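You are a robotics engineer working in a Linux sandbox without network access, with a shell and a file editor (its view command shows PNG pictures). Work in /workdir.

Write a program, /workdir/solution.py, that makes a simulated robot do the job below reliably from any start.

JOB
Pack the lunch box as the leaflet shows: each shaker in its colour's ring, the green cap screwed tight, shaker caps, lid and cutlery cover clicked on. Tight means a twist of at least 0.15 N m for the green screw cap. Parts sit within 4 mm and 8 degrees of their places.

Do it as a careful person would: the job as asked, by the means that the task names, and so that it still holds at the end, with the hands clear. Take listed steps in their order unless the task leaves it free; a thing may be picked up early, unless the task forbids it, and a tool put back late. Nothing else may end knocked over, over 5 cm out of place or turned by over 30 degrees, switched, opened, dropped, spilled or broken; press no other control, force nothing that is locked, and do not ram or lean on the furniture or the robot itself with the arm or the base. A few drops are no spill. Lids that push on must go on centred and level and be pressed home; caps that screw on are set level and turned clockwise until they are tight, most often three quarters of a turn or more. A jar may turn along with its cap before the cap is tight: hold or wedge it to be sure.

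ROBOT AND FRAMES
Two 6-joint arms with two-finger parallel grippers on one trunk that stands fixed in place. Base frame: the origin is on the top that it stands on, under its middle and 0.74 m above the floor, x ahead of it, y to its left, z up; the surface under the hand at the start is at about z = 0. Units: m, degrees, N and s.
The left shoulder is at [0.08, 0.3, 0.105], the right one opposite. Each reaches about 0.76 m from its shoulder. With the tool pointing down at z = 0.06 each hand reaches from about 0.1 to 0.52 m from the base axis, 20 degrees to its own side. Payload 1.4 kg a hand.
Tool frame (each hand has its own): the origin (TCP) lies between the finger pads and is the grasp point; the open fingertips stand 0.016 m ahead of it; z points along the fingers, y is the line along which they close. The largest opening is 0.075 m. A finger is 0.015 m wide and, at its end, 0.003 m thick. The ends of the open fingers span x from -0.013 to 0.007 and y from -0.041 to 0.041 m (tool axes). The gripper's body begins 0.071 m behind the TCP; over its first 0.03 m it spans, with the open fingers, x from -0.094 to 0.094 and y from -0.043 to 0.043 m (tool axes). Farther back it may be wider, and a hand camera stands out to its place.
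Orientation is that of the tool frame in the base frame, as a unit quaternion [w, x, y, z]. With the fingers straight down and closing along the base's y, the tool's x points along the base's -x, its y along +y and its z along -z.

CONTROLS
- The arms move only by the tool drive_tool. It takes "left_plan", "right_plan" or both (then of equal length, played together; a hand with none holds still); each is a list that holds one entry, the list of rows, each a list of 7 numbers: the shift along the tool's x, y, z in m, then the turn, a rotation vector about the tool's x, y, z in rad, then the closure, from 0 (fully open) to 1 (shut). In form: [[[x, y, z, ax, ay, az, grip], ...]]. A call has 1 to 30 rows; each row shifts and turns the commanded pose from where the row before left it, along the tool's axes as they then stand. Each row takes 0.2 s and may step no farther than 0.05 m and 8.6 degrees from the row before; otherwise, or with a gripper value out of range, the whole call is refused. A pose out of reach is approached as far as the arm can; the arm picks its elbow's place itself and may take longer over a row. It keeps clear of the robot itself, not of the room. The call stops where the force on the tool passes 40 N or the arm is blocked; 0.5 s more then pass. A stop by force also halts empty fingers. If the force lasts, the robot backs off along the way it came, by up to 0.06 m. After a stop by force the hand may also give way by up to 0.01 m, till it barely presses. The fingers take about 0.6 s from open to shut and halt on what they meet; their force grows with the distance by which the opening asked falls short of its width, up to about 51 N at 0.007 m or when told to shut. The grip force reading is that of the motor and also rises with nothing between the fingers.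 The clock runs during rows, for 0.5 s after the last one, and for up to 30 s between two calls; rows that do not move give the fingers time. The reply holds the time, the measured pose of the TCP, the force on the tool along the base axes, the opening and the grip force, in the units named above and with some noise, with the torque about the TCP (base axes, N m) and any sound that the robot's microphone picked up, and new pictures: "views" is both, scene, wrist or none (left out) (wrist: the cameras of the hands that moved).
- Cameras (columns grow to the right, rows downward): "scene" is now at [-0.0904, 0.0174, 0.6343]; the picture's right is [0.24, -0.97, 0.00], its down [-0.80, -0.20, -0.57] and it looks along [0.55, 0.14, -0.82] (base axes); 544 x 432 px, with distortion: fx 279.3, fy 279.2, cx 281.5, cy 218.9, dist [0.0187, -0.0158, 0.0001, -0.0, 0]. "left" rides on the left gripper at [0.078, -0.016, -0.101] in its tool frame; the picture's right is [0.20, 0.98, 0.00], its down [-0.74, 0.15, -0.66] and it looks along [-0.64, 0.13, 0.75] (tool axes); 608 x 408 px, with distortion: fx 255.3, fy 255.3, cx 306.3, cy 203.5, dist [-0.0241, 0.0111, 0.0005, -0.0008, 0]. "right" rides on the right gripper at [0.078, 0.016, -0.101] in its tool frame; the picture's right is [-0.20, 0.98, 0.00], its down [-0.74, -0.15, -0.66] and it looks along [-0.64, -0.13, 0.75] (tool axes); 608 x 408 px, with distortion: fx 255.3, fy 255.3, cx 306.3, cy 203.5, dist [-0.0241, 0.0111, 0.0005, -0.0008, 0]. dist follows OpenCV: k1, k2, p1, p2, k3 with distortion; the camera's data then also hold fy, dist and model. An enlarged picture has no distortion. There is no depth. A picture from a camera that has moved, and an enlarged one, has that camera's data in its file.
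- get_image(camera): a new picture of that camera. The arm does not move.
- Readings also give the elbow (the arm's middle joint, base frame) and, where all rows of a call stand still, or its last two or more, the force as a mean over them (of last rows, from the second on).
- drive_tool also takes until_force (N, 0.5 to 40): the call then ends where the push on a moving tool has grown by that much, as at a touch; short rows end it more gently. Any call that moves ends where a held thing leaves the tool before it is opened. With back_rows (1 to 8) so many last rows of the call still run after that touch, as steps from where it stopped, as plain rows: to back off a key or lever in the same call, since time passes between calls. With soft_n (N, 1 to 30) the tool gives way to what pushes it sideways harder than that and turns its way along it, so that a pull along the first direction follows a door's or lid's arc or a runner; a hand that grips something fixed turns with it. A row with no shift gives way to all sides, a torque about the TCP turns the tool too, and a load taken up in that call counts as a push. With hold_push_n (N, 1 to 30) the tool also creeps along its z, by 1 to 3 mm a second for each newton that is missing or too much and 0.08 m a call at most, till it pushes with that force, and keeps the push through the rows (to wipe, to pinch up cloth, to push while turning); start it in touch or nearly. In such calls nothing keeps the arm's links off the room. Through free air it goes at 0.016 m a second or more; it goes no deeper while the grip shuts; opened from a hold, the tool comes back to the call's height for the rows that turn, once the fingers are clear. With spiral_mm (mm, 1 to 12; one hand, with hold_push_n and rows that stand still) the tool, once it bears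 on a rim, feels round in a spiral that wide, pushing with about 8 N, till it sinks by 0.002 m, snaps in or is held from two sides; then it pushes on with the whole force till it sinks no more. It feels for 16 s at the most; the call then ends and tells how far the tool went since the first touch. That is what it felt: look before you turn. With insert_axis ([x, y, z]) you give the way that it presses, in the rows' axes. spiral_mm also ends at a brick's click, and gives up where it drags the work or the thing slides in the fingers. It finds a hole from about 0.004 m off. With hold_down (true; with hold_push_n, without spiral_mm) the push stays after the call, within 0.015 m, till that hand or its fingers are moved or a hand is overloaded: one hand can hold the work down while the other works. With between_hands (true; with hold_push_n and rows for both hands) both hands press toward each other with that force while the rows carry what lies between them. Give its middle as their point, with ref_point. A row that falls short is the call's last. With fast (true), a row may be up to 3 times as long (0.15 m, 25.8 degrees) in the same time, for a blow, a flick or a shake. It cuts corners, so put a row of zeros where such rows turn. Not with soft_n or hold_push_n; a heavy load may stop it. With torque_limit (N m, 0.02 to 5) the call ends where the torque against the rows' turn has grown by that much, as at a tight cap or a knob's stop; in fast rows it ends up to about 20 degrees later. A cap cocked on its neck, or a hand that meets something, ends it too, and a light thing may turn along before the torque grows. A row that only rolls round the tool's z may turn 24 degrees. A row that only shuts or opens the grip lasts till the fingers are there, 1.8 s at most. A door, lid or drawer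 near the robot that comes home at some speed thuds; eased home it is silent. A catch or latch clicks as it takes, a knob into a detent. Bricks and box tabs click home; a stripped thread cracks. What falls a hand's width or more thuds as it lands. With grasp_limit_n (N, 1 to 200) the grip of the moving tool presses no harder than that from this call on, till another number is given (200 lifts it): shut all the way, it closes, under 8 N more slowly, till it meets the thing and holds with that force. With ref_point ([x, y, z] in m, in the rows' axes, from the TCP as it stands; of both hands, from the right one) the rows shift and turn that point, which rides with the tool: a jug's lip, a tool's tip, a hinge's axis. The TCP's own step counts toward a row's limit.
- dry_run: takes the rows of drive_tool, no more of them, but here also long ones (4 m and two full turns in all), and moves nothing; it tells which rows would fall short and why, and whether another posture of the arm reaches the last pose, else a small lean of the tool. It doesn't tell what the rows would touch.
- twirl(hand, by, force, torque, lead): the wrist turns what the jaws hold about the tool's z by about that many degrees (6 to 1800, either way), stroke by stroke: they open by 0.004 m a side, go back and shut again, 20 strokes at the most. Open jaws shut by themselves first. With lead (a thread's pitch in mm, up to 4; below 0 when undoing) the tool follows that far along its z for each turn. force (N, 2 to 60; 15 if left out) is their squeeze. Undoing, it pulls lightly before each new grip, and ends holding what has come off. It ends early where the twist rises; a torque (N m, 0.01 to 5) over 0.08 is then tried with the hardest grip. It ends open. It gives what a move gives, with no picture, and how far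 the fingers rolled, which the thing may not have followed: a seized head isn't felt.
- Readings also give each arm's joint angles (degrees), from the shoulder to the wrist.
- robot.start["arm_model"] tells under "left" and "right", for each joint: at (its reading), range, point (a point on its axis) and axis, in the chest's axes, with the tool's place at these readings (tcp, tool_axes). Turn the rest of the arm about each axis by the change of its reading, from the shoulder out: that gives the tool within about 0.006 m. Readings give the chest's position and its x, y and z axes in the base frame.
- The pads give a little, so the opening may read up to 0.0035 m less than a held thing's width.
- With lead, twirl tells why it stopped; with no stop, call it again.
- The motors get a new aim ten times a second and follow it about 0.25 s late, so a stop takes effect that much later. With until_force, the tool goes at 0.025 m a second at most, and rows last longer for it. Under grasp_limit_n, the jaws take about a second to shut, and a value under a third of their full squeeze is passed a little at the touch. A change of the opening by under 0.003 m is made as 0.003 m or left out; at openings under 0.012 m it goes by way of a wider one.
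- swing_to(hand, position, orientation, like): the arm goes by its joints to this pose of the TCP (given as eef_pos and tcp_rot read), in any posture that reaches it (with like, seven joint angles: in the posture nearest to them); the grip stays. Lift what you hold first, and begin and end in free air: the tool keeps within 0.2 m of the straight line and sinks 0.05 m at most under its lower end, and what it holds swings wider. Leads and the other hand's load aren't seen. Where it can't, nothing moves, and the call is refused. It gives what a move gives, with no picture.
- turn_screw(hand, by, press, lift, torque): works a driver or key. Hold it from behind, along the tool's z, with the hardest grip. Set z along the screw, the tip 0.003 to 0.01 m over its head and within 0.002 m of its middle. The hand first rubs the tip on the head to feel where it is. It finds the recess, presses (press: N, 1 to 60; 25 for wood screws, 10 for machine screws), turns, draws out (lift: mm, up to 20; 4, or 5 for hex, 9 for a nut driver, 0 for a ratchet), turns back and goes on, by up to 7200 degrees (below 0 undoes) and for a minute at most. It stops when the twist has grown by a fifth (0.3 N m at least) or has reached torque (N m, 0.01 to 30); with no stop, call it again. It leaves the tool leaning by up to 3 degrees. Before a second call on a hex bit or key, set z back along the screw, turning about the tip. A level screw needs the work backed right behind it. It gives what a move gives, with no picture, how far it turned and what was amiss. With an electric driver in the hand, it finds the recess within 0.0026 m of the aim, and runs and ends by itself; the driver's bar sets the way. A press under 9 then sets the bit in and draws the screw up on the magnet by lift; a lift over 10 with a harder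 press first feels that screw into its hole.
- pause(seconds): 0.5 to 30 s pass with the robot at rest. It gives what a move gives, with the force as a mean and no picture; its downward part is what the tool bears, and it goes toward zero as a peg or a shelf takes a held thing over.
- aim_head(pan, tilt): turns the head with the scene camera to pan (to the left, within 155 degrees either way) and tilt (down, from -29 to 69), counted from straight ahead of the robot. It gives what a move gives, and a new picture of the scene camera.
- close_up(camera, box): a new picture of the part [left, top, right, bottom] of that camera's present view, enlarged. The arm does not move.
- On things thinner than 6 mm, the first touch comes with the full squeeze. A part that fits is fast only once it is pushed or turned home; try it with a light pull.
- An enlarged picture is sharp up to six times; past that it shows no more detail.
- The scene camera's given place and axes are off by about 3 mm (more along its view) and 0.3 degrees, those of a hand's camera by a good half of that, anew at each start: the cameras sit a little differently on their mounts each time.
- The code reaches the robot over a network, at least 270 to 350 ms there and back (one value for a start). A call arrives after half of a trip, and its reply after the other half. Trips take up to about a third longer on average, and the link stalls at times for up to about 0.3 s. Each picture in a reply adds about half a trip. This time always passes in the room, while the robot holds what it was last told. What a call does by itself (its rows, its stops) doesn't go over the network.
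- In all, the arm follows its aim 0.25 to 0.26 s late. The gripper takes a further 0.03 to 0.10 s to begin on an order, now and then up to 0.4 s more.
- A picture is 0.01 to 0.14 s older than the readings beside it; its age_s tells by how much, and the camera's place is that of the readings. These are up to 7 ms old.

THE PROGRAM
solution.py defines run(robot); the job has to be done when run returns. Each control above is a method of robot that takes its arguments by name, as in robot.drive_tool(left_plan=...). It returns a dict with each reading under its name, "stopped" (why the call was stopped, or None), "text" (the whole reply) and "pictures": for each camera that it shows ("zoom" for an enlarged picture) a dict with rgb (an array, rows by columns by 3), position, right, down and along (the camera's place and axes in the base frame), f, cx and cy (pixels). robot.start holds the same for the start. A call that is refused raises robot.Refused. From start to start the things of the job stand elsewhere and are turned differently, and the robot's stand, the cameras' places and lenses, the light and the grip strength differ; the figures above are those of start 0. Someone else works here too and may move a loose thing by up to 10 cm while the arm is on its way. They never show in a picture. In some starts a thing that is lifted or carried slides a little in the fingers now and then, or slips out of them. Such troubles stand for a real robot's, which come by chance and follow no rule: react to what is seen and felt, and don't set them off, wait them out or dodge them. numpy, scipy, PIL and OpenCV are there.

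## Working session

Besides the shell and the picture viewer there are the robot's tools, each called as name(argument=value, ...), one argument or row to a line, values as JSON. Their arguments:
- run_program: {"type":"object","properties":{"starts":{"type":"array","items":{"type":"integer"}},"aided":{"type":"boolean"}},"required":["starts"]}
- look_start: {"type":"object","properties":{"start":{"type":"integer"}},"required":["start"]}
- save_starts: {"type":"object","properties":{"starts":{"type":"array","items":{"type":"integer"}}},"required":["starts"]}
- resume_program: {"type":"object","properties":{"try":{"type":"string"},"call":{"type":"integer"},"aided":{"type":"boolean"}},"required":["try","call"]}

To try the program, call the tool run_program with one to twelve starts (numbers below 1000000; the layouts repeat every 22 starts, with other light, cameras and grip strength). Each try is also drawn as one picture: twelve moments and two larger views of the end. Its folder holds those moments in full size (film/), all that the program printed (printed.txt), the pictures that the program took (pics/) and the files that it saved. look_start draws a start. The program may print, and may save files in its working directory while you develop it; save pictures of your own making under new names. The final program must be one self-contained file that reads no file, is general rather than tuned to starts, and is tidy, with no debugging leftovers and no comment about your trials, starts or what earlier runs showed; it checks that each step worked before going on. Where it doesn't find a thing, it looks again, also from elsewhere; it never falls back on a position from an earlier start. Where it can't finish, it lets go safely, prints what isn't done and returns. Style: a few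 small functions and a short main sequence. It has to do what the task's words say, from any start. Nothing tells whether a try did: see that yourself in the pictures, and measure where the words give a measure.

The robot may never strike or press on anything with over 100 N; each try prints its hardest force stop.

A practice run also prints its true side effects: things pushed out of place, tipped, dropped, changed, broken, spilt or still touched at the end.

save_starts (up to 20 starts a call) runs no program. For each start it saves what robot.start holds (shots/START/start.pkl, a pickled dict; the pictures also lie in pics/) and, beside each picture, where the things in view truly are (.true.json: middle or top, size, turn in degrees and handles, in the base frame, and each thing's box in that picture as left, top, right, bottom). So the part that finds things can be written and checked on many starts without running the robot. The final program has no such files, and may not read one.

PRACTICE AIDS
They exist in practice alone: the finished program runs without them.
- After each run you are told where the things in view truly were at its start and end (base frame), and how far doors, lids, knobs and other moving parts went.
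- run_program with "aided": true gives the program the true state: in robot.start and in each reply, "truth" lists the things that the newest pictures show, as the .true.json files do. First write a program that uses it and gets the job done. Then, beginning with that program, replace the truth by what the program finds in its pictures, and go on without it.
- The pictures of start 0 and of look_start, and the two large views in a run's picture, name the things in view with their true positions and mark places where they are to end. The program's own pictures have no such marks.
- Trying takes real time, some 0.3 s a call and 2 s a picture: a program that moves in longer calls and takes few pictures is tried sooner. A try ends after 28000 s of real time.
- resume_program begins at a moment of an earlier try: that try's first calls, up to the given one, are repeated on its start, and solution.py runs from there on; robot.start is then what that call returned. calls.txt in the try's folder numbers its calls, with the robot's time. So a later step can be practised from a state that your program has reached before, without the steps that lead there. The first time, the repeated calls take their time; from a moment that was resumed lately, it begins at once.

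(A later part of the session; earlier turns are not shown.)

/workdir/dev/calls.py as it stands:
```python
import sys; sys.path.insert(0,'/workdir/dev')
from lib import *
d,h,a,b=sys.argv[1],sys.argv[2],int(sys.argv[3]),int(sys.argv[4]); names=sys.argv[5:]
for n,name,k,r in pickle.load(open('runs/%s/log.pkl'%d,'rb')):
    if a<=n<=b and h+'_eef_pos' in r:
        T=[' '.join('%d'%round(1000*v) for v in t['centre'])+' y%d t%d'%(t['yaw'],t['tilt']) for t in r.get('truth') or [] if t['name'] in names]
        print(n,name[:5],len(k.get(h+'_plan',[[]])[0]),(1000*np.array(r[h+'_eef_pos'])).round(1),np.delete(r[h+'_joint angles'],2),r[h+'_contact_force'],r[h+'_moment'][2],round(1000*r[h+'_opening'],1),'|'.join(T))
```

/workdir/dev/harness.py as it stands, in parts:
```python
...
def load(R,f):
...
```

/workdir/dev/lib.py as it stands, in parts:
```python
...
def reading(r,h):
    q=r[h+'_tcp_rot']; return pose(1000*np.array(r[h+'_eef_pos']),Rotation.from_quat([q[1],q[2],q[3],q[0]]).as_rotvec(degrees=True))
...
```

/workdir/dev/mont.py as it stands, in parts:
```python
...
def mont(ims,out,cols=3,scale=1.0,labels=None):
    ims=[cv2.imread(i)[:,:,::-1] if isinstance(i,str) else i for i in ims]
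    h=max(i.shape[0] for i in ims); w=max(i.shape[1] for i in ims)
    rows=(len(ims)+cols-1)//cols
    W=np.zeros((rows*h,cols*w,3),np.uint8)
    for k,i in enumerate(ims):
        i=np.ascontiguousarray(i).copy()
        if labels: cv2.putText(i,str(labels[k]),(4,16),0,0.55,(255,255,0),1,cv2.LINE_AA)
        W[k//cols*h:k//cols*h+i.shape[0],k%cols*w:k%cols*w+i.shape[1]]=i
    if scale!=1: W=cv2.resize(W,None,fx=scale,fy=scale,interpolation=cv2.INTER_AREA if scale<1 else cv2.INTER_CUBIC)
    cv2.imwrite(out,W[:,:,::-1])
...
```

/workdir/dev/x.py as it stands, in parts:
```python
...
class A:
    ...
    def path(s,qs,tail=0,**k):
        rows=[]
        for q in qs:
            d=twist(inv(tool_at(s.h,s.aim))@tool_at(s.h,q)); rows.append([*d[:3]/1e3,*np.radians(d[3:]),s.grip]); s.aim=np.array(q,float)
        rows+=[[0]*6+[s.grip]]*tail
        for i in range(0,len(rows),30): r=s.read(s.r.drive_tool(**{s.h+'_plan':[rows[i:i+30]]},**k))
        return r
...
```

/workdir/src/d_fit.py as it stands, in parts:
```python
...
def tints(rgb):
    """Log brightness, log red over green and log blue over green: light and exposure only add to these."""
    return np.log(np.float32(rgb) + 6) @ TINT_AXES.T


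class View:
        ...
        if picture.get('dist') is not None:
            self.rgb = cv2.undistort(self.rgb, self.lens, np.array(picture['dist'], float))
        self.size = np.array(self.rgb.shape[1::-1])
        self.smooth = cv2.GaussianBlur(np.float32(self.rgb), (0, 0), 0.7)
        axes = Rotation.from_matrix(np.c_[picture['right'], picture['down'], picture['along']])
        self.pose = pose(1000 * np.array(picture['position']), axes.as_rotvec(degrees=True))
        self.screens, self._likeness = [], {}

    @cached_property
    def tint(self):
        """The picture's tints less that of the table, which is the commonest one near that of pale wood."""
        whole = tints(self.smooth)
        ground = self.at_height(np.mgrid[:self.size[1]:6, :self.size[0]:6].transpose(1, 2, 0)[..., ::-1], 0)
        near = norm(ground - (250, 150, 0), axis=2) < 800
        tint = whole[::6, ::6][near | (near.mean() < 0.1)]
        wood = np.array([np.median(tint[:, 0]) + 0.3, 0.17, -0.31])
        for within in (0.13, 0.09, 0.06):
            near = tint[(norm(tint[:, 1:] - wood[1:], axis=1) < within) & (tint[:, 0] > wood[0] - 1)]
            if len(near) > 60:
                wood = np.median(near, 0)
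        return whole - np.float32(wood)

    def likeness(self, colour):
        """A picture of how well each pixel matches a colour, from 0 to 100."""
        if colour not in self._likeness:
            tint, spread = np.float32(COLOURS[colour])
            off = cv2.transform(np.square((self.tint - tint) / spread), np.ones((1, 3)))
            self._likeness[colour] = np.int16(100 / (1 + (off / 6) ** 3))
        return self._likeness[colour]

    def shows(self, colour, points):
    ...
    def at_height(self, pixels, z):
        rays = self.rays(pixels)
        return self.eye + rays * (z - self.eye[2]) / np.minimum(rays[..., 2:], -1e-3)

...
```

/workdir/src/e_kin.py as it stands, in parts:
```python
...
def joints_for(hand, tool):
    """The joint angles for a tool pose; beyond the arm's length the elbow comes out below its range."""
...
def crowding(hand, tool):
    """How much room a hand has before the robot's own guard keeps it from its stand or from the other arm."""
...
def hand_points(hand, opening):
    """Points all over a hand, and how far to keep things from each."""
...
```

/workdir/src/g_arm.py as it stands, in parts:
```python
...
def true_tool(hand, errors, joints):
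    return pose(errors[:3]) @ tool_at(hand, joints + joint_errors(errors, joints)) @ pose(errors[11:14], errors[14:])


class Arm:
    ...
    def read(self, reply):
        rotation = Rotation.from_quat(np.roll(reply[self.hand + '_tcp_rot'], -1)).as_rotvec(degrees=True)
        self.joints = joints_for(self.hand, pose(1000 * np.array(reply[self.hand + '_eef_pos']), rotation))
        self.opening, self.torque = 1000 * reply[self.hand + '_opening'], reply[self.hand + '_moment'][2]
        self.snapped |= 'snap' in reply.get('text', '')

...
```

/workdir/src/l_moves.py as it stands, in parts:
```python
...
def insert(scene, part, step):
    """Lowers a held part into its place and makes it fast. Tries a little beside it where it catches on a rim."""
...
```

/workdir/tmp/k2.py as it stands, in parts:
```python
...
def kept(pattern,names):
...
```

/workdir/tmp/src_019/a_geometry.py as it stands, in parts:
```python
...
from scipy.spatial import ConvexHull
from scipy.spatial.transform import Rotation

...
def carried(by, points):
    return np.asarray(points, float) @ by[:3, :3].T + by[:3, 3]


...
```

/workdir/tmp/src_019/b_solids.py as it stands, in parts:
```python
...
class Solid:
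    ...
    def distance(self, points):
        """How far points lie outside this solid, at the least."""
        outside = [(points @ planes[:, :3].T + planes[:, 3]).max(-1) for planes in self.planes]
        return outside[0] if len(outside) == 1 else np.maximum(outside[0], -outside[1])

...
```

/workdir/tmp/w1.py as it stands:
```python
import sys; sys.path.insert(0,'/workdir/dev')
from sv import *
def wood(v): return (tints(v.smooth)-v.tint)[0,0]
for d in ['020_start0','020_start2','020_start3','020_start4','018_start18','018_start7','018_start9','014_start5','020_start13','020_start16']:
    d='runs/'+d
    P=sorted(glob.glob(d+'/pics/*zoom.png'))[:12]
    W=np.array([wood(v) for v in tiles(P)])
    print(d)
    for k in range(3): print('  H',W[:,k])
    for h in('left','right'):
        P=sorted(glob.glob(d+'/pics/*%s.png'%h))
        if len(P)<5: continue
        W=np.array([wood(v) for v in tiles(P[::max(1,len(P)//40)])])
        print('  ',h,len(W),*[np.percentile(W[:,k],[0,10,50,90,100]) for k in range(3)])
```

```bash
cd /workdir; python3 - <<'EOF'
import re
s=open('src/d_fit.py').read()
old=s[s.index('    @cached_property\n    def tint'):s.index('    def likeness')]
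new='''    @cached_property
    def tint(self):
        """The picture's tints less that of the table, which is found as the one that explains most wood and paper."""
        whole = tints(self.smooth)
        ground = self.at_height(np.mgrid[:self.size[1]:8, :self.size[0]:8].transpose(1, 2, 0)[..., ::-1], 0)
        near = norm(ground - (250, 150, 0), axis=2) < 800
        tint = whole[::8, ::8][near | (near.mean() < 0.1)]
        guesses = np.mgrid[0.02:0.33:0.02, -0.5:-0.19:0.02].reshape(2, -1).T
        bare, paper = (cdist(guesses + offset, tint[:, 1:]) < 0.05 for offset in ((0, 0), (-0.1, 0.19)))
        best = ((bare.sum(1) + 0.8 * paper.sum(1) + 20) * np.exp(-50 * ((guesses - (0.18, -0.33)) ** 2).sum(1))).argmax()
        wood = np.r_[np.median(tint[:, 0]) + 0.3, guesses[best]]
        near = tint[(norm(tint[:, 1:] - wood[1:], axis=1) < 0.06) & (tint[:, 0] > wood[0] - 1)]
        return whole - np.float32(np.median(near, 0) if len(near) > 100 else wood)

'''
s=s.replace(old,new); open('src/d_fit.py','w').write(s)
s=open('src/a_geometry.py').read()
s=s.replace("from scipy.spatial.transform","from scipy.spatial.distance import cdist\nfrom scipy.spatial.transform"); open('src/a_geometry.py','w').write(s)
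EOF
python3 tmp/w1.py | grep -v "H \[[45]"; python3 dev/calls.py 020_start0 left 129 140 'short divider'; cat runs/020_start0/printed.txt | tail -30 | cut -c1-300
```

```text
runs/020_start0
  H [0.21 0.21 0.21 0.22 0.23 0.22 0.24 0.23 0.25 0.23 0.25 0.16]
  H [-0.38 -0.4  -0.4  -0.4  -0.4  -0.4  -0.41 -0.41 -0.42 -0.41 -0.43 -0.25]
   left 61 [4.53 4.63 4.84 5.04 5.11] [0.2  0.21 0.22 0.24 0.25] [-0.41 -0.41 -0.4  -0.36 -0.35]
   right 25 [4.79 4.82 4.97 5.05 5.22] [0.18 0.19 0.2  0.22 0.24] [-0.41 -0.4  -0.38 -0.33 -0.32]
runs/020_start2
  H [0.21 0.22 0.22 0.23 0.24 0.24 0.24 0.24 0.24 0.25 0.25 0.25]
  H [-0.36 -0.35 -0.37 -0.36 -0.37 -0.36 -0.38 -0.37 -0.38 -0.38 -0.39 -0.38]
   left 48 [4.39 4.43 4.69 4.84 4.88] [0.17 0.18 0.19 0.21 0.21] [-0.33 -0.33 -0.32 -0.3  -0.29]
   right 44 [4.57 4.69 4.78 4.87 5.11] [0.2  0.21 0.21 0.22 0.23] [-0.35 -0.35 -0.33 -0.32 -0.31]
runs/020_start3
  H [0.17 0.16 0.17 0.17 0.17 0.17 0.18 0.17 0.17 0.17 0.17 0.18]
  H [-0.28 -0.27 -0.29 -0.27 -0.28 -0.27 -0.29 -0.27 -0.28 -0.27 -0.27 -0.28]
   left 65 [4.46 4.6  4.76 4.85 4.9 ] [0.13 0.14 0.15 0.16 0.17] [-0.29 -0.28 -0.27 -0.26 -0.25]
   right 13 [4.57 4.6  4.62 4.68 4.68] [0.15 0.15 0.15 0.16 0.17] [-0.28 -0.28 -0.27 -0.26 -0.26]
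runs/020_start4
  H [0.21 0.22 0.22 0.22 0.23 0.22 0.23 0.22 0.23 0.22 0.23 0.23]
  H [-0.36 -0.35 -0.37 -0.35 -0.37 -0.35 -0.37 -0.36 -0.38 -0.36 -0.38 -0.36]
   left 13 [4.4  4.53 4.58 4.72 4.83] [0.21 0.22 0.22 0.23 0.23] [-0.39 -0.39 -0.38 -0.36 -0.35]
   right 53 [4.04 4.17 4.36 4.5  4.6 ] [0.06 0.07 0.08 0.09 0.09] [-0.31 -0.31 -0.29 -0.27 -0.26]
runs/018_start18
  H [0.23 0.23 0.24 0.23 0.25 0.24 0.25 0.24 0.25 0.24 0.24 0.25]
  H [-0.35 -0.35 -0.37 -0.35 -0.36 -0.35 -0.37 -0.36 -0.36 -0.36 -0.35 -0.36]
   left 30 [4.56 4.69 4.81 4.9  5.07] [0.19 0.19 0.2  0.21 0.21] [-0.35 -0.34 -0.33 -0.32 -0.31]
   right 14 [4.8  4.83 4.93 5.02 5.05] [0.19 0.2  0.21 0.21 0.22] [-0.36 -0.35 -0.34 -0.33 -0.32]
runs/018_start7
  H [0.18 0.16 0.18 0.16 0.18 0.16 0.18 0.17 0.18 0.16 0.16 0.17]
  H [-0.31 -0.28 -0.31 -0.29 -0.3  -0.28 -0.3  -0.28 -0.29 -0.27 -0.26 -0.27]
   left 27 [4.3  4.37 4.56 4.74 4.75] [0.18 0.18 0.2  0.2  0.2 ] [-0.31 -0.3  -0.3  -0.27 -0.26]
   right 29 [4.47 4.52 4.73 4.91 4.93] [0.16 0.16 0.18 0.19 0.2 ] [-0.3  -0.29 -0.27 -0.26 -0.26]
runs/018_start9
  H [0.14 0.14 0.14 0.14 0.17 0.15 0.19 0.15 0.18 0.15 0.17 0.16]
  H [-0.32 -0.31 -0.32 -0.32 -0.33 -0.32 -0.35 -0.31 -0.32 -0.3  -0.31 -0.31]
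   left 42 [4.6  4.7  4.81 4.93 5.03] [0.13 0.13 0.16 0.18 0.19] [-0.34 -0.33 -0.32 -0.3  -0.3 ]
   right 15 [4.67 4.71 4.8  4.87 4.91] [0.18 0.18 0.19 0.21 0.22] [-0.38 -0.37 -0.34 -0.33 -0.33]
runs/014_start5
  H [0.1  0.1  0.11 0.1  0.12 0.11 0.13 0.11 0.13 0.12 0.13 0.12]
  H [-0.28 -0.28 -0.3  -0.28 -0.3  -0.29 -0.3  -0.29 -0.3  -0.3  -0.31 -0.29]
   left 26 [4.58 4.7  4.81 4.89 5.02] [0.17 0.18 0.19 0.19 0.2 ] [-0.33 -0.32 -0.32 -0.3  -0.3 ]
   right 14 [4.85 4.87 5.   5.07 5.23] [0.16 0.17 0.18 0.19 0.2 ] [-0.35 -0.35 -0.33 -0.31 -0.3 ]
runs/020_start13
  H [0.16 0.15 0.17 0.16 0.19 0.16 0.19 0.18 0.19 0.17 0.19 0.17]
  H [-0.35 -0.32 -0.36 -0.33 -0.37 -0.33 -0.38 -0.34 -0.37 -0.33 -0.36 -0.32]
   left 13 [4.61 4.62 4.86 4.89 5.14] [0.16 0.18 0.19 0.19 0.19] [-0.39 -0.38 -0.37 -0.35 -0.31]
   right 8 [4.62 4.68 4.8  4.88 4.91] [0.13 0.13 0.14 0.15 0.16] [-0.35 -0.35 -0.33 -0.31 -0.3 ]
runs/020_start16
  H [0.15 0.16 0.17 0.16 0.17 0.17 0.17 0.17 0.17 0.17 0.17 0.17]
  H [-0.31 -0.3  -0.32 -0.31 -0.32 -0.31 -0.33 -0.32 -0.33 -0.31 -0.31 -0.31]
   left 13 [4.45 4.51 4.75 4.88 5.04] [0.15 0.15 0.16 0.17 0.18] [-0.33 -0.32 -0.32 -0.29 -0.29]
   right 8 [4.52 4.54 4.61 4.71 4.82] [0.2  0.21 0.22 0.22 0.22] [-0.35 -0.35 -0.34 -0.33 -0.32]
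130 drive 19 [419.5 334.2 104.6] [-6.3 33.1 66.9 82.8 90.8  9.9] [3.6, 0.8, 1.6] 0.0 32.8 441 242 24 y-85 t0
132 drive 19 [434.2 265.9  86.1] [-0.9 24.8 82.9 75.3 91.2 95. ] [-0.9, 0.5, 0.2] 0.03 11.5 441 242 24 y-85 t0
133 drive 6 [432.8 265.8  54.2] [-0.9 25.1 89.9 67.7 91.3 95.2] [0.3, 0.7, 11.5] -0.02 11.2 441 242 24 y-85 t4
134 drive 3 [433.  265.7  53.9] [-0.9 24.7 90.5 67.  91.2 95.2] [0.2, 1.1, 12.3] 0.01 11.2 441 241 24 y-85 t4
135 drive 3 [433.3 265.7  53.8] [-0.9 24.6 90.6 66.8 91.2 95.2] [0.2, 1.3, 13.1] 0.0 11.2 442 241 24 y-85 t5
136 drive 3 [433.5 265.3  53.6] [-0.9 24.5 90.7 66.6 91.1 95.2] [-1.0, 1.6, 12.5] 0.01 11.2 442 241 24 y-85 t5
137 drive 2 [439.4 265.7  53.3] [-1.  24.5 90.8 65.1 91.1 95.2] [-0.4, 1.5, 11.1] 0.01 0.0 442 241 24 y-85 t5
138 drive 2 [433.  265.8  32.1] [-1.  26.6 92.8 63.6 91.2 95.2] [0.1, 0.4, 0.7] -0.01 17.9 441 241 24 y-85 t1
139 drive 7 [434.  266.3  85.4] [-1.  24.5 83.5 74.8 91.3 95.2] [-0.4, 0.6, -1.3] -0.02 17.9 441 241 24 y-84 t1
140 drive 22 [491.7 214.2 100.7] [11.2 43.3 49.5 78.9 92.   7.3] [3.2, 0.1, 0.2] -0.02 33.0 441 241 24 y-84 t0
calls 459 t 1099.4 cpu 71 MB 268
```

```bash
cd /workdir; grep -v "stops so far" runs/020_start2/log.txt | grep -n "" | sed -n '1,9p' | cut -c1-900; grep -v "stops so far" runs/020_start2/log.txt | awk '/--- tomato 3/{c++} c==1' | head -60 | cut -c1-200
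```

```text
1:left fingers 0.61 [-2.8  1.5  1.2]
2:left 90 0.56 [-1.16  1.96  2.11  0.04 -0.33 -0.24 -1.7   1.42  0.6   0.06  0.33 -0.62  1.3  -0.2   0.35  0.26 -0.03]
3:left 90 0.41 [-1.48  2.1   2.76  0.02 -0.35 -0.08 -1.92  1.41  0.59  0.07  0.34 -0.77  1.17 -0.14  0.31  0.26 -0.02]
4:right fingers 0.57 [-0.1  1.1 -0.9]
5:right 74 0.38 [ 6.8  -2.05 -3.91  0.04  0.09 -0.15 -0.51 -0.54  1.38  0.04  0.15  0.09  0.43 -0.66 -0.12  0.07 -0.  ]
6:right 74 0.35 [ 6.71 -2.11 -3.7   0.03  0.12 -0.13 -0.54 -0.53  1.37  0.03  0.16  0.11  0.43 -0.62 -0.12  0.07 -0.  ]
7:== checkpoint calibrated call 82 t 228.5 cpu 37
8:survey {'box': array([ 4.2,  3.3,  0.1, -0.3]), 'lid': array([ 5.1,  4.9, -0. , -0.3]), 'cover': None, 'long divider': array([3.9, 2. , 0. , 0.1]), 'short divider': array([ 4. ,  2. , -0. ,  0.1]), 'ice pack': array([ 5.3,  1.9, -0.2, -0.4]), 'frittata 1': array([ 6.8,  2.6, -5.9,  1. ]), 'frittata 2': array([ 4.9,  2.5, -2.9,  1.3]), 'tomato 1': array([ 5.9,  1.9, -1.7,  0. ]), 'tomato 2': array([ 6.1,  1.1, -1.4,  0. ]), 'tomato 3': array([ 5.7,  2.5, -4.2,  0. ]), 'pot': array([6.1, 1.1, 0.1, 0. ]), 'salt shaker': array([4.5, 2. , 0.3, 0. ]), 'pepper shaker': array([ 5.6,  2.5, -0. ,  0. ]), 'green cap': array([ 5.8,  2.3, -1.8,  0. ]), 'white cap': array([3.9, 2. , 0.2, 0. ]), 'black cap': array([ 5.1,  1.4, -0. ,  0. ]), 'spoon': array([ 5. ,  7.5, -0.2,  0.4]), 'fork': array([ 4.8,  6.4, -0.2,  0.3])}
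9:--- long divider # 82
--- tomato 3 # 258
room [-32. -25.   0.   0.   0.  18.] 5148 223 left 0
  blur box 1.1
  locate box 0.87 730 [ 0.7 -0.3 -0.2  0.   0.   0.3]
  locate box 0.91 652 [-0.   0.1 -0.1  0.   0.   0.1]
  grasp box [-0.5  0.3  0.4 -0.3 -0.1  0.1] opening 2.7 3
plan tomato 3 33.6 ('left', -12.0) None 6.2 24.7
  blur tomato 3 0.46
  locate tomato 3 1.0 50 [ 0.3  1.5  5.6 -0.   0.  -0. ]
  locate tomato 3 1.0 286 [ 0.9  0.3  3.1 -0.   0.   0. ]
  locate tomato 3 1.0 286 [ 0.3 -0.1  0.4 -0.   0.  -0. ]
  grasp tomato 3 [-1.   1.3  0.7 -0.1  0.4  0. ] opening 22.8 24
  blur box 0.92
  in hand tomato 3 0.87 233 [-0.9 -1.1  0.   0.  -0.   0. ]
  locate box 0.77 786 [ 0.1  1.   2.  -0.1  0.  -0.1]
    at [-1.8  1.2 10.3  0.3  0.2  0.3]
  down [-5.1  1.1  7.9  0.5  1.2  0.5]
  caught [-5.1  1.1  7.9  0.5  1.2  0.5]
  blur box 0.92
  in hand tomato 3 0.96 232 [-0.1 -0.5  0.   0.   0.   0. ]
  locate box 0.8 684 [-0.2  0.4  0.5 -0.   0.  -0.1]
    at [-1.4  1.   9.6  0.3  0.1  0.2]
  down [-5.2  0.7  7.4  0.4  1.3  0.5]
  caught [-5.2  0.7  7.4  0.4  1.3  0.5]
  blur box 0.92
  in hand tomato 3 0.9 231 [-0.  -0.5  0.   0.   0.   0. ]
  locate box 0.79 691 [ 0.3 -0.4  0.1 -0.   0.   0. ]
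    at [-0.   0.5 12.   0.2  0.1  0.2]
  down [ 0.   0.4 11.3  0.4  0.3  0.3]
  caught [ 0.   0.4 11.3  0.4  0.3  0.3]
  blur box 0.92
  in hand tomato 3 0.93 232 [ 0.   0.6  0.  -0.  -0.  -0. ]
  locate box 0.81 695 [ 0.3  0.2  0.1 -0.   0.   0.1]
    at [-0.2  0.7  9.2  0.2 -0.1  0.2]
  down [-3.2  0.5  7.   0.6  0.7  0.5]
  caught [-3.2  0.5  7.   0.6  0.7  0.5]
  blur box 0.92
  in hand tomato 3 1.0 233 [-0.3 -0.3  0.   0.   0.   0. ]
  locate box 0.79 690 [-0.2  0.1 -0.2 -0.  -0.  -0. ]
    at [ 0.2 -0.1 10.6  0.2 -0.   0.4]
  down [-2.3 -0.6  9.   0.2  0.7  0.6]
  caught [-2.3 -0.6  9.   0.2  0.7  0.6]
  blur box 0.92
  in hand tomato 3 0.97 232 [ 0.4  0.2  0.  -0.   0.  -0. ]
  locate box 0.79 682 [ 0.3  0.2 -0.2 -0.   0.   0.1]
    at [-0.6  0.7 10.1  0.3  0.1  0. ]
  down [-4.9  0.4  7.4  0.5  1.4  0.5]
  caught [-4.9  0.4  7.4  0.5  1.4  0.5]
TROUBLE the tomato 3 does not go into its place
```

View /workdir/runs/020_start2/film.png

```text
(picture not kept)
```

```bash
cd /workdir; cat > dev/at.py <<'EOF'
"""at.py RUN_startN hand call...: the hand's tightest points at these calls (scene from the nearest kept picture)."""
import sys; sys.path.insert(0,'/workdir/dev')
from lib import *
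d,h='runs/'+sys.argv[1],sys.argv[2]
ck=pickle.load(open(d+'/ck_calibrated.pkl','rb')); E=[a for a in ck['arms'] if a['hand']==h][0]['errors']
K=pickle.load(open(d+'/kept.pkl','rb')); L={n:r for n,_,k,r in pickle.load(open(d+'/log.pkl','rb'))}
for n in map(int,sys.argv[3:]):
    r=L[n]; j=joints_for(h,reading(r,h)); T=true_tool(h,E,j); k=min(K,key=lambda k:abs(k['n']-n))
    P,M=hand_points(h,1000*r[h+'_opening']); W=carried(T,P); out=[]
    for name,at in list(k['parts'].items())+[('stand',np.eye(4))]:
        if name==k['name']: continue
        for i,s in enumerate(STAND if name=='stand' else THINGS[name].solids):
            g=s.distance(carried(inv(at),W))-M; m=g.argmin(); out.append((g[m].round(1),name,i,P[m].round(),carried(inv(at),W[m]).round()))
    B=inv(k['parts']['box'])@T
    print(n,'kept',k['n'],k['name'],'joints',j.round(),'crowd %.0f'%crowding(h,T),'tool in box',B[:3,3].round(1),'x',B[:3,0],'z',B[:3,2],r[h+'_contact_force'])
    for o in sorted(out,key=lambda o:o[0])[:3]: print('    ',*o)
EOF
python3 dev/calls.py 020_start2 left 278 300 'lunch box'
```

```text
278 drive 4 [411.8 -28.7  37.6] [ 51.7  47.6  59.6  72.2 100.3 -99.1] [0.4, 0.0, 1.2] -0.04 37.2 267 344 21 y-166 t0
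279 drive 3 [412.7 -29.9  33.9] [ 51.7  47.7  60.5  70.9 100.3 -99.1] [-0.7, -0.4, 0.5] -0.01 37.2 267 344 21 y-166 t0
280 drive 2 [412.4 -29.9  31.5] [ 51.8  47.7  61.   70.4 100.3 -99.1] [-0.6, -0.4, 0.2] 0.01 37.2 267 344 21 y-166 t0
281 drive 2 [412.7 -29.8  31.1] [ 51.8  47.8  61.   70.4 100.5 -99.1] [-0.3, 0.3, 1.7] 0.0 22.8 267 344 21 y-166 t0
282 drive 5 [411.5 -27.4  60.6] [ 51.8  47.6  54.6  77.7 100.6 -99.1] [-0.5, 2.2, -1.3] -0.02 22.8 267 344 21 y-166 t0
283 drive 30 [188.5 357.5  85.4] [-42.1 -12.  127.6  74.3  82.4  29.4] [1.0, 0.8, 0.9] -0.02 22.8 267 344 21 y-166 t0
284 drive 9 [174.8 352.1  73.9] [-49.  -15.6 133.6  73.2  81.5  39.7] [-0.9, 0.2, 0.4] -0.02 22.8 267 344 21 y-166 t0
287 drive 6 [175.2 351.4  75.9] [-48.5 -16.  133.3  73.6  81.5  39.9] [-0.9, 0.2, 1.8] -0.02 22.8 267 344 21 y-166 t0
288 drive 6 [174.7 350.9  76.1] [-48.9 -15.9 133.4  73.8  81.2  39.7] [-0.7, 0.6, 1.2] -0.02 22.8 267 344 21 y-166 t0
289 drive 6 [175.4 351.   76.9] [-48.6 -16.2 133.3  73.8  81.4  40. ] [-0.3, 0.0, 1.4] 0.0 22.8 267 344 21 y-166 t0
290 drive 15 [174.9 348.9  38.5] [-48.5 -13.  140.3  64.   81.2  40.4] [-0.1, 0.5, 8.7] -0.09 22.8 267 344 21 y-166 t0
291 drive 4 [175.1 346.7  36.8] [-48.4 -12.7 140.8  63.7  80.8  40.5] [1.2, 0.2, 10.1] -0.09 22.8 267 344 21 y-166 t0
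292 drive 2 [175.2 346.3  36.4] [-48.4 -12.5 140.8  63.7  80.7  40.7] [0.7, 0.0, 15.2] -0.06 22.8 267 344 21 y-166 t0
293 drive 3 [175.  346.   36.3] [-48.4 -12.4 140.8  63.7  80.6  40.7] [1.3, 1.3, 14.9] -0.07 22.8 267 344 21 y-166 t0
294 drive 2 [174.6 344.8  37.5] [-48.6 -12.5 140.8  64.1  80.4  40.8] [1.1, 0.3, 4.0] -0.02 22.8 266 344 21 y-166 t0
295 drive 6 [174.1 349.8  75.4] [-48.7 -16.4 133.7  73.6  81.3  39.7] [0.7, -0.8, -1.3] 0.04 22.8 266 344 21 y-166 t0
296 drive 6 [177.  351.4  76.4] [-48.5 -15.7 133.1  73.6  81.1  39.9] [-0.9, -0.2, 1.0] -0.03 22.8 266 344 21 y-166 t0
299 drive 6 [175.2 350.2  77.1] [-48.7 -16.  133.3  74.   81.1  39.9] [-0.7, -0.2, 0.4] 0.01 22.8 266 344 21 y-166 t0
300 drive 15 [174.9 349.   38.3] [-48.4 -13.  140.3  64.   81.3  40.4] [-0.2, 0.0, 7.7] -0.07 22.8 266 344 21 y-166 t0
```

```bash
cd /workdir; python3 dev/at.py 020_start2 left 290 293; grep -v "stops so far" runs/020_start3/log.txt | awk '/--- pepper/{c++} c>=1' | head -150 | cut -c1-170 | grep -v "blur\|    at"
```

```text
290 kept 286 tomato 3 joints [-48. -13. 140.  64.  81.  40.] crowd 4 tool in box [ 91.3 -33.3  37. ] x [0.25 0.95 0.21] z [ 0.06  0.2  -0.98] [-0.1, 0.5, 8.7]
     0.9 box 0 [ 7. 17. -1.] [109. -31.  40.]
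     10.0 tomato 2 0 [-10. -15.  11.] [-18.  -8.  21.]
     14.8 box 16 [ -5. -14.  16.] [ 78. -31.  20.]
293 kept 298 tomato 3 joints [-48. -12. 141.  64.  81.  41.] crowd 2 tool in box [ 91.9 -31.4  32.7] x [0.24 0.94 0.23] z [ 0.07  0.22 -0.97] [1.3, 1.3, 14.9]
     -0.4 box 0 [ 7. 18. -8.] [110. -31.  42.]
     9.2 tomato 2 0 [-16. -16.   5.] [-19.  -3.  20.]
     10.3 box 17 [ -5. -14.  16.] [ 78. -29.  16.]
--- pepper shaker # 281
plan pepper shaker 19.0 ('left', 35.0) [280. 180.   0.] 5.4 5.6
  locate pepper shaker 0.93 139 [ 2.9  2.5 -2.1 -0.   0.  -0. ]
  locate pepper shaker 0.99 373 [ 0.6  0.2 -0.4 -0.   0.   0. ]
  grasp pepper shaker [ 0.2 -1.3  1.1 -0.2 -0.3 -0.2] opening 18.6 20
  in hand pepper shaker 0.92 266 [ 0.3  0.3  1.7  0.2  0.8 -0.2]
plan pepper shaker 5.6 ('left', -12.0) None 0.0 5.6
  locate pepper shaker 0.83 130 [-1.8 -0.4 -0.5 -0.   0.   0. ]
  locate pepper shaker 0.89 388 [ 0.2  0.3 -0.  -0.  -0.   0. ]
  grasp pepper shaker [ 0.1 -0.6  0.8 -0.2 -0.1  0. ] opening 18.6 20
  in hand pepper shaker 0.98 231 [-0.6  0.2 -0.   0.1  1.1  0.1]
  locate box 0.79 322 [ 1.4  0.9 -1.   0.  -0.1  0.1]
  down [ 0.2  0.8  1.1  0.3 -0.  -0.1]
#320 left hand out of reach, approached as far as the arm can: row 1 (row 1: the arm would meet the robot's body; short by 0.009 m and 2.0 degrees)
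TROUBLE the left arm was stopped: out of reach
--- pepper shaker # 321
  in hand pepper shaker 0.96 230 [-0.7  0.1  0.1  0.1 -0.   0. ]
plan pepper shaker 10.2 ('left', -24.0) None 0.0 10.2
  locate pepper shaker 0.76 135 [-0.6 -0.8  0.   0.   0.   0. ]
  locate pepper shaker 0.85 401 [ 0.5  0.2 -0.1 -0.   0.   0. ]
  grasp pepper shaker [-0.3 -0.8  0.6 -0.3  0.1 -0.3] opening 18.6 20
  in hand pepper shaker 0.83 243 [-0.6  0.2 -0.4  0.   1.6  0.1]
  locate box 0.84 306 [-0.4 -0.6 -0.1 -0.  -0.  -0.2]
  down [-2.7  0.8 15.   0.5  1.4 -0.7]
  caught [-3.6 -0.2 13.8  0.3  1.6 -0.8]
  in hand pepper shaker 0.88 271 [-0.2 -0.1  0.1 -0.2 -2.  -0.1]
  locate box 0.77 323 [ 1.1  0.5 -0.1 -0.   0.  -0.1]
  down [-1.8  0.9 14.2  0.6  1.1 -0.4]
  caught [-2.8  0.3 12.9  0.6  1.6 -0.7]
  in hand pepper shaker 0.88 271 [-0.1  0.2  0.1 -0.  -0.2 -0.1]
  locate box 0.81 331 [ 1.1  0.1  0.  -0.   0.  -0.4]
  down [-1.4  0.3  1.7  0.3  0.3 -0. ]
  locate box 0.86 378 [ 0.3  0.  -0.1 -0.   0.   0. ]
  verify pepper shaker 0.59 101 [ 0.2 -0.2  0.2  0.4 -0.4 -0. ]
  TRUE [95.8 36.9  4.  75. ] tilt 0 top 47
== checkpoint pepper shaker call 377 t 783.3 cpu 59
--- salt shaker # 377
plan salt shaker 0.1 ('left', 0.0) None 0.0 0.1
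  locate salt shaker 0.94 128 [ 0.1  0.9 -0.6 -0.  -0.  -0. ]
  locate salt shaker 0.99 380 [ 0.4  0.6  0.3 -0.   0.   0. ]
  grasp salt shaker [-0.8 -0.3  0.4 -0.4  0.  -0.1] opening 19.0 20
  in hand salt shaker 0.92 243 [-0.8  0.3  1.7  0.5  0.4 -0. ]
  locate box 0.82 500 [-0.5  0.5  0.1  0.  -0.1 -0.1]
  down [-0.3  0.4  0.9  0.2  0.1 -0.1]
  locate box 0.83 528 [ 0.3  0.1  0.   0.1 -0.  -0. ]
  verify salt shaker 0.9 108 [ 0.2 -0.7  0.5 -0.6 -0.2  0. ]
  TRUE [66.9 35.9  4.  77. ] tilt 0 top 47
== checkpoint salt shaker call 400 t 823.1 cpu 61
--- pot # 400
plan pot 5.5 ('left', 12.0) None 0.0 5.4
  locate pot 0.92 316 [ 0.1 -0.3 -0.1 -0.   0.  -0. ]
  locate pot 0.97 354 [-0.   0.7 -0.1 -0.   0.  -0. ]
  grasp pot [-0.5  1.3  1.3 -0.4 -0.1  0. ] opening 39.1 40
  in hand pot 0.94 293 [-0.1  0.2  5.6  0.  -0.5  0. ]
  locate box 0.83 499 [-0.4 -0.4  0.   0.1  0.  -0.1]
  down [-0.3  0.5  0.3  0.1  0.1  0.1]
  locate box 0.82 548 [ 0.1  0.3  0.   0.   0.1 -0.1]
  verify pot 0.87 295 [-0.6 -0.4  0.6 -0.  -0.2 -0. ]
  TRUE [  29.3   36.7    4.  -168. ] tilt 0 top 48
== checkpoint pot call 423 t 864.1 cpu 63
--- black cap # 423
plan black cap 1.6 ('left', 0.0) None 0.0 1.6
  locate black cap 0.98 81 [ 0.8 -0.8 -1.  -0.   0.   0. ]
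  locate black cap 0.93 383 [ 0.5 -0.  -0.1 -0.   0.  -0. ]
  grasp black cap [-0.4 -0.4  0.3 -0.1 -0.2 -0.1] opening 22.4 23.8
  in hand black cap 0.94 227 [-1.2  0.5 -0.1 -0.  -0.   0. ]
  locate box 0.76 328 [ 0.4 -0.2  0.2 -0.  -0.1  0.1]
  down [-0.2  1.2  0.7  0.5  0.   0.2]
  press 5 [-0.   0.9  0.3  0.5  0.2 -0. ]
  press 12 [ 0.1  0.9 -0.3  0.5  0.2  0.1]
#443 left hand out of reach, approached as far as the arm can: row 1 (row 1: the arm would meet the robot's body; short by 0.004 m and 1.0 degrees)
  caught [-0.3  1.4  0.2  0.9  0.3  0.2]
  in hand black cap 0.87 228 [ 0.3 -0.2 -0.3  0.  -0.   0. ]
  locate box 0.79 394 [-0.1  0.1 -0.2 -0.   0.1 -0.1]
  down [-0.6  0.9  1.   0.4  0.4 -0.1]
  press 5 [-0.5  0.8  0.5  0.4  0.4  0. ]
  press 12 [-0.1  0.6 -0.3  0.4  0.6 -0.1]
#457 heard: snap
  press 18 [-0.3  0.1 -2.2  0.1  0.8 -0. ]
  TRUE [ 94.8  37.1  70.  160. ] tilt 2 top 83 stale
== checkpoint black cap call 460 t 924.2 cpu 64
--- white cap # 460
plan white cap 0.2 ('left', 0.0) None 0.0 0.2
  locate white cap 0.96 81 [ 0.6 -0.9 -0.3 -0.   0.  -0. ]
  locate white cap 1.0 383 [ 0.8  0.1  0.1 -0.   0.   0. ]
  grasp white cap [-1.2  1.4  0.6 -0.3 -0.1  0. ] opening 22.0 23.8
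  in hand white cap 0.95 221 [-0.1  0.2  0.8  0.   0.  -0. ]
  locate box 0.79 454 [-0.3  0.2  0.1 -0.   0.1  0. ]
  down [ 0.3  1.   0.5  0.2  0.2 -0. ]
  press 5 [ 0.4  0.9 -0.1  0.4  0.4 -0.3]
#479 heard: snap
  press 12 [ 0.9  1.1 -1.5  0.3  0.1 -0.1]
  TRUE [66.9 35.9 40.  25. ] tilt 0 top 52
== checkpoint white cap call 482 t 962.8 cpu 66
--- green cap # 482
plan green cap 8.9 ('left', -24.0) None 3.9 0.8
  locate green cap 0.86 156 [ 0.2 -1.   1.3 -0.   0.   0. ]
  locate green cap 0.73 368 [-0.1  0.6  0.2 -0.   0.   0. ]
  grasp green cap [ 0.5  1.5  0.8 -0.2 -0.1 -0.1] opening 41.0 43
  in hand green cap 0.84 309 [-1.8 -0.1  3.1  0.   0.   0. ]
  locate box 0.7 489 [-0.7 -0.2  0.2  0.   0.   0.2]
  down [-0.3  0.7  6.8  0.5  0.3 -0.2]
  turn 0.1 -0.26 [  2.   -0.8   2.8   1.   -0.  -30.3] [2.9, 0.0, 28.1]
  turn 0.06 -0.15 [  1.5  -1.7  -4.6   0.6   0.2 -30.2] [0.5, 2.2, 21.2]
  turn 0.04 0.17 [  1.7  -0.8  -4.3   0.7  -0.1 -29.8] [1.3, 1.7, 20.5]
  turn 0.07 -0.06 [  1.9  -1.2  -4.    0.7   0.2 -30.1] [1.5, 2.8, 20.0]
  turn 0.06 -0.55 [  1.5  -0.8  -3.9   0.7   0.2 -30.6] [1.2, 1.7, 21.1]
  turn 0.06 0.15 [  2.4  -1.4  -4.4   0.9   0.  -29.9] [0.5, 2.2, 20.1]
#528 STOP stopped in row 2 (left hand): the force on the tool passed its limit at 40 N (the readings are from after the stop); the commanded pose is now the measured one
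#528 stopped in row 2 (left hand): the force on the tool passed its limit at 40 N (the readings are from after the stop); the commanded pose is now the measured one
TROUBLE the left arm was stopped: stopped in row 2 (left hand): the force on the tool passed its limit at 40 N (the readings are from after the stop); the commanded pose 
--- green cap # 529
#531 STOP stopped in row 7 (left hand): the held thing left the tool; the commanded pose is now the measured one
#531 stopped in row 7 (left hand): the held thing left the tool; the commanded pose is now the measured one
TROUBLE the left arm was stopped: stopped in row 7 (left hand): the held thing left the tool; the commanded pose is now the measured one
--- green cap # 532
plan green cap 33.6 ('left', -12.0) None 31.7 1.0
  search green cap 0.3 38 None
```

```bash
cd /workdir; cat > dev/top.py <<'EOF'
import sys; sys.path.insert(0,'/workdir/dev')
from lib import *
COL={'teal':(0,140,130),'white':(170,170,170),'black':(0,0,0),'green':(0,200,0),'orange':(255,100,0),'tomato':(255,150,0),'blue':(0,80,255),'yellow':(220,200,0),'amber':(140,90,0),'slate':(110,110,180),'walnut':(90,50,20),'oak':(160,120,70),'steel':(120,120,120),'robot':(60,60,60)}
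def top(poses,s=.36,extra=()):
    im=np.full((int(860*s),int(1420*s),3),255,np.uint8)
    px=lambda P:np.int32(np.c_[940-P[:,1],730-P[:,0]]*s*16)
    for n,at in list(poses.items())+list(extra):
        if at is None: continue
        for so in (THINGS[n].solids if n!='stand' else STAND[:5]):
            P=carried(at,so.points)[:,:2]; cv2.polylines(im,[px(P[ConvexHull(P).vertices])],True,COL[so.colour],1,cv2.LINE_AA,4)
    for y in(300,-300):
        for r in(42,160,450): cv2.circle(im,tuple(map(int,px(np.array([[60,y]]))[0])),int(r*s*16),(255,170,170),1,cv2.LINE_AA,4)
    im[-1]=0; im[:,-1]=0
    return im
def layout(st):
    if os.path.exists('/workdir/tmp/layout%d.pkl'%st): return pickle.load(open('/workdir/tmp/layout%d.pkl'%st,'rb'))
    f=[f for f in sorted(glob.glob('/workdir/runs/*_start%d/ck_calibrated.pkl'%st))][-1]
    return {n:p['offset'] for n,p in pickle.load(open(f,'rb'))['parts'].items() if p.get('found',True)}
if __name__=='__main__':
    S=list(map(int,sys.argv[1:])); mont([top(layout(st)) for st in S],'/workdir/tmp/a.png',3,1,S)
EOF
sed -i 's/(255,255,0),1,cv2.LINE_AA)/(255,0,255),1,cv2.LINE_AA)/' dev/mont.py; python3 dev/top.py 0 1 2 3 4 5 6 7 9 12 13 14 16 18
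```

```text
(no output)
```

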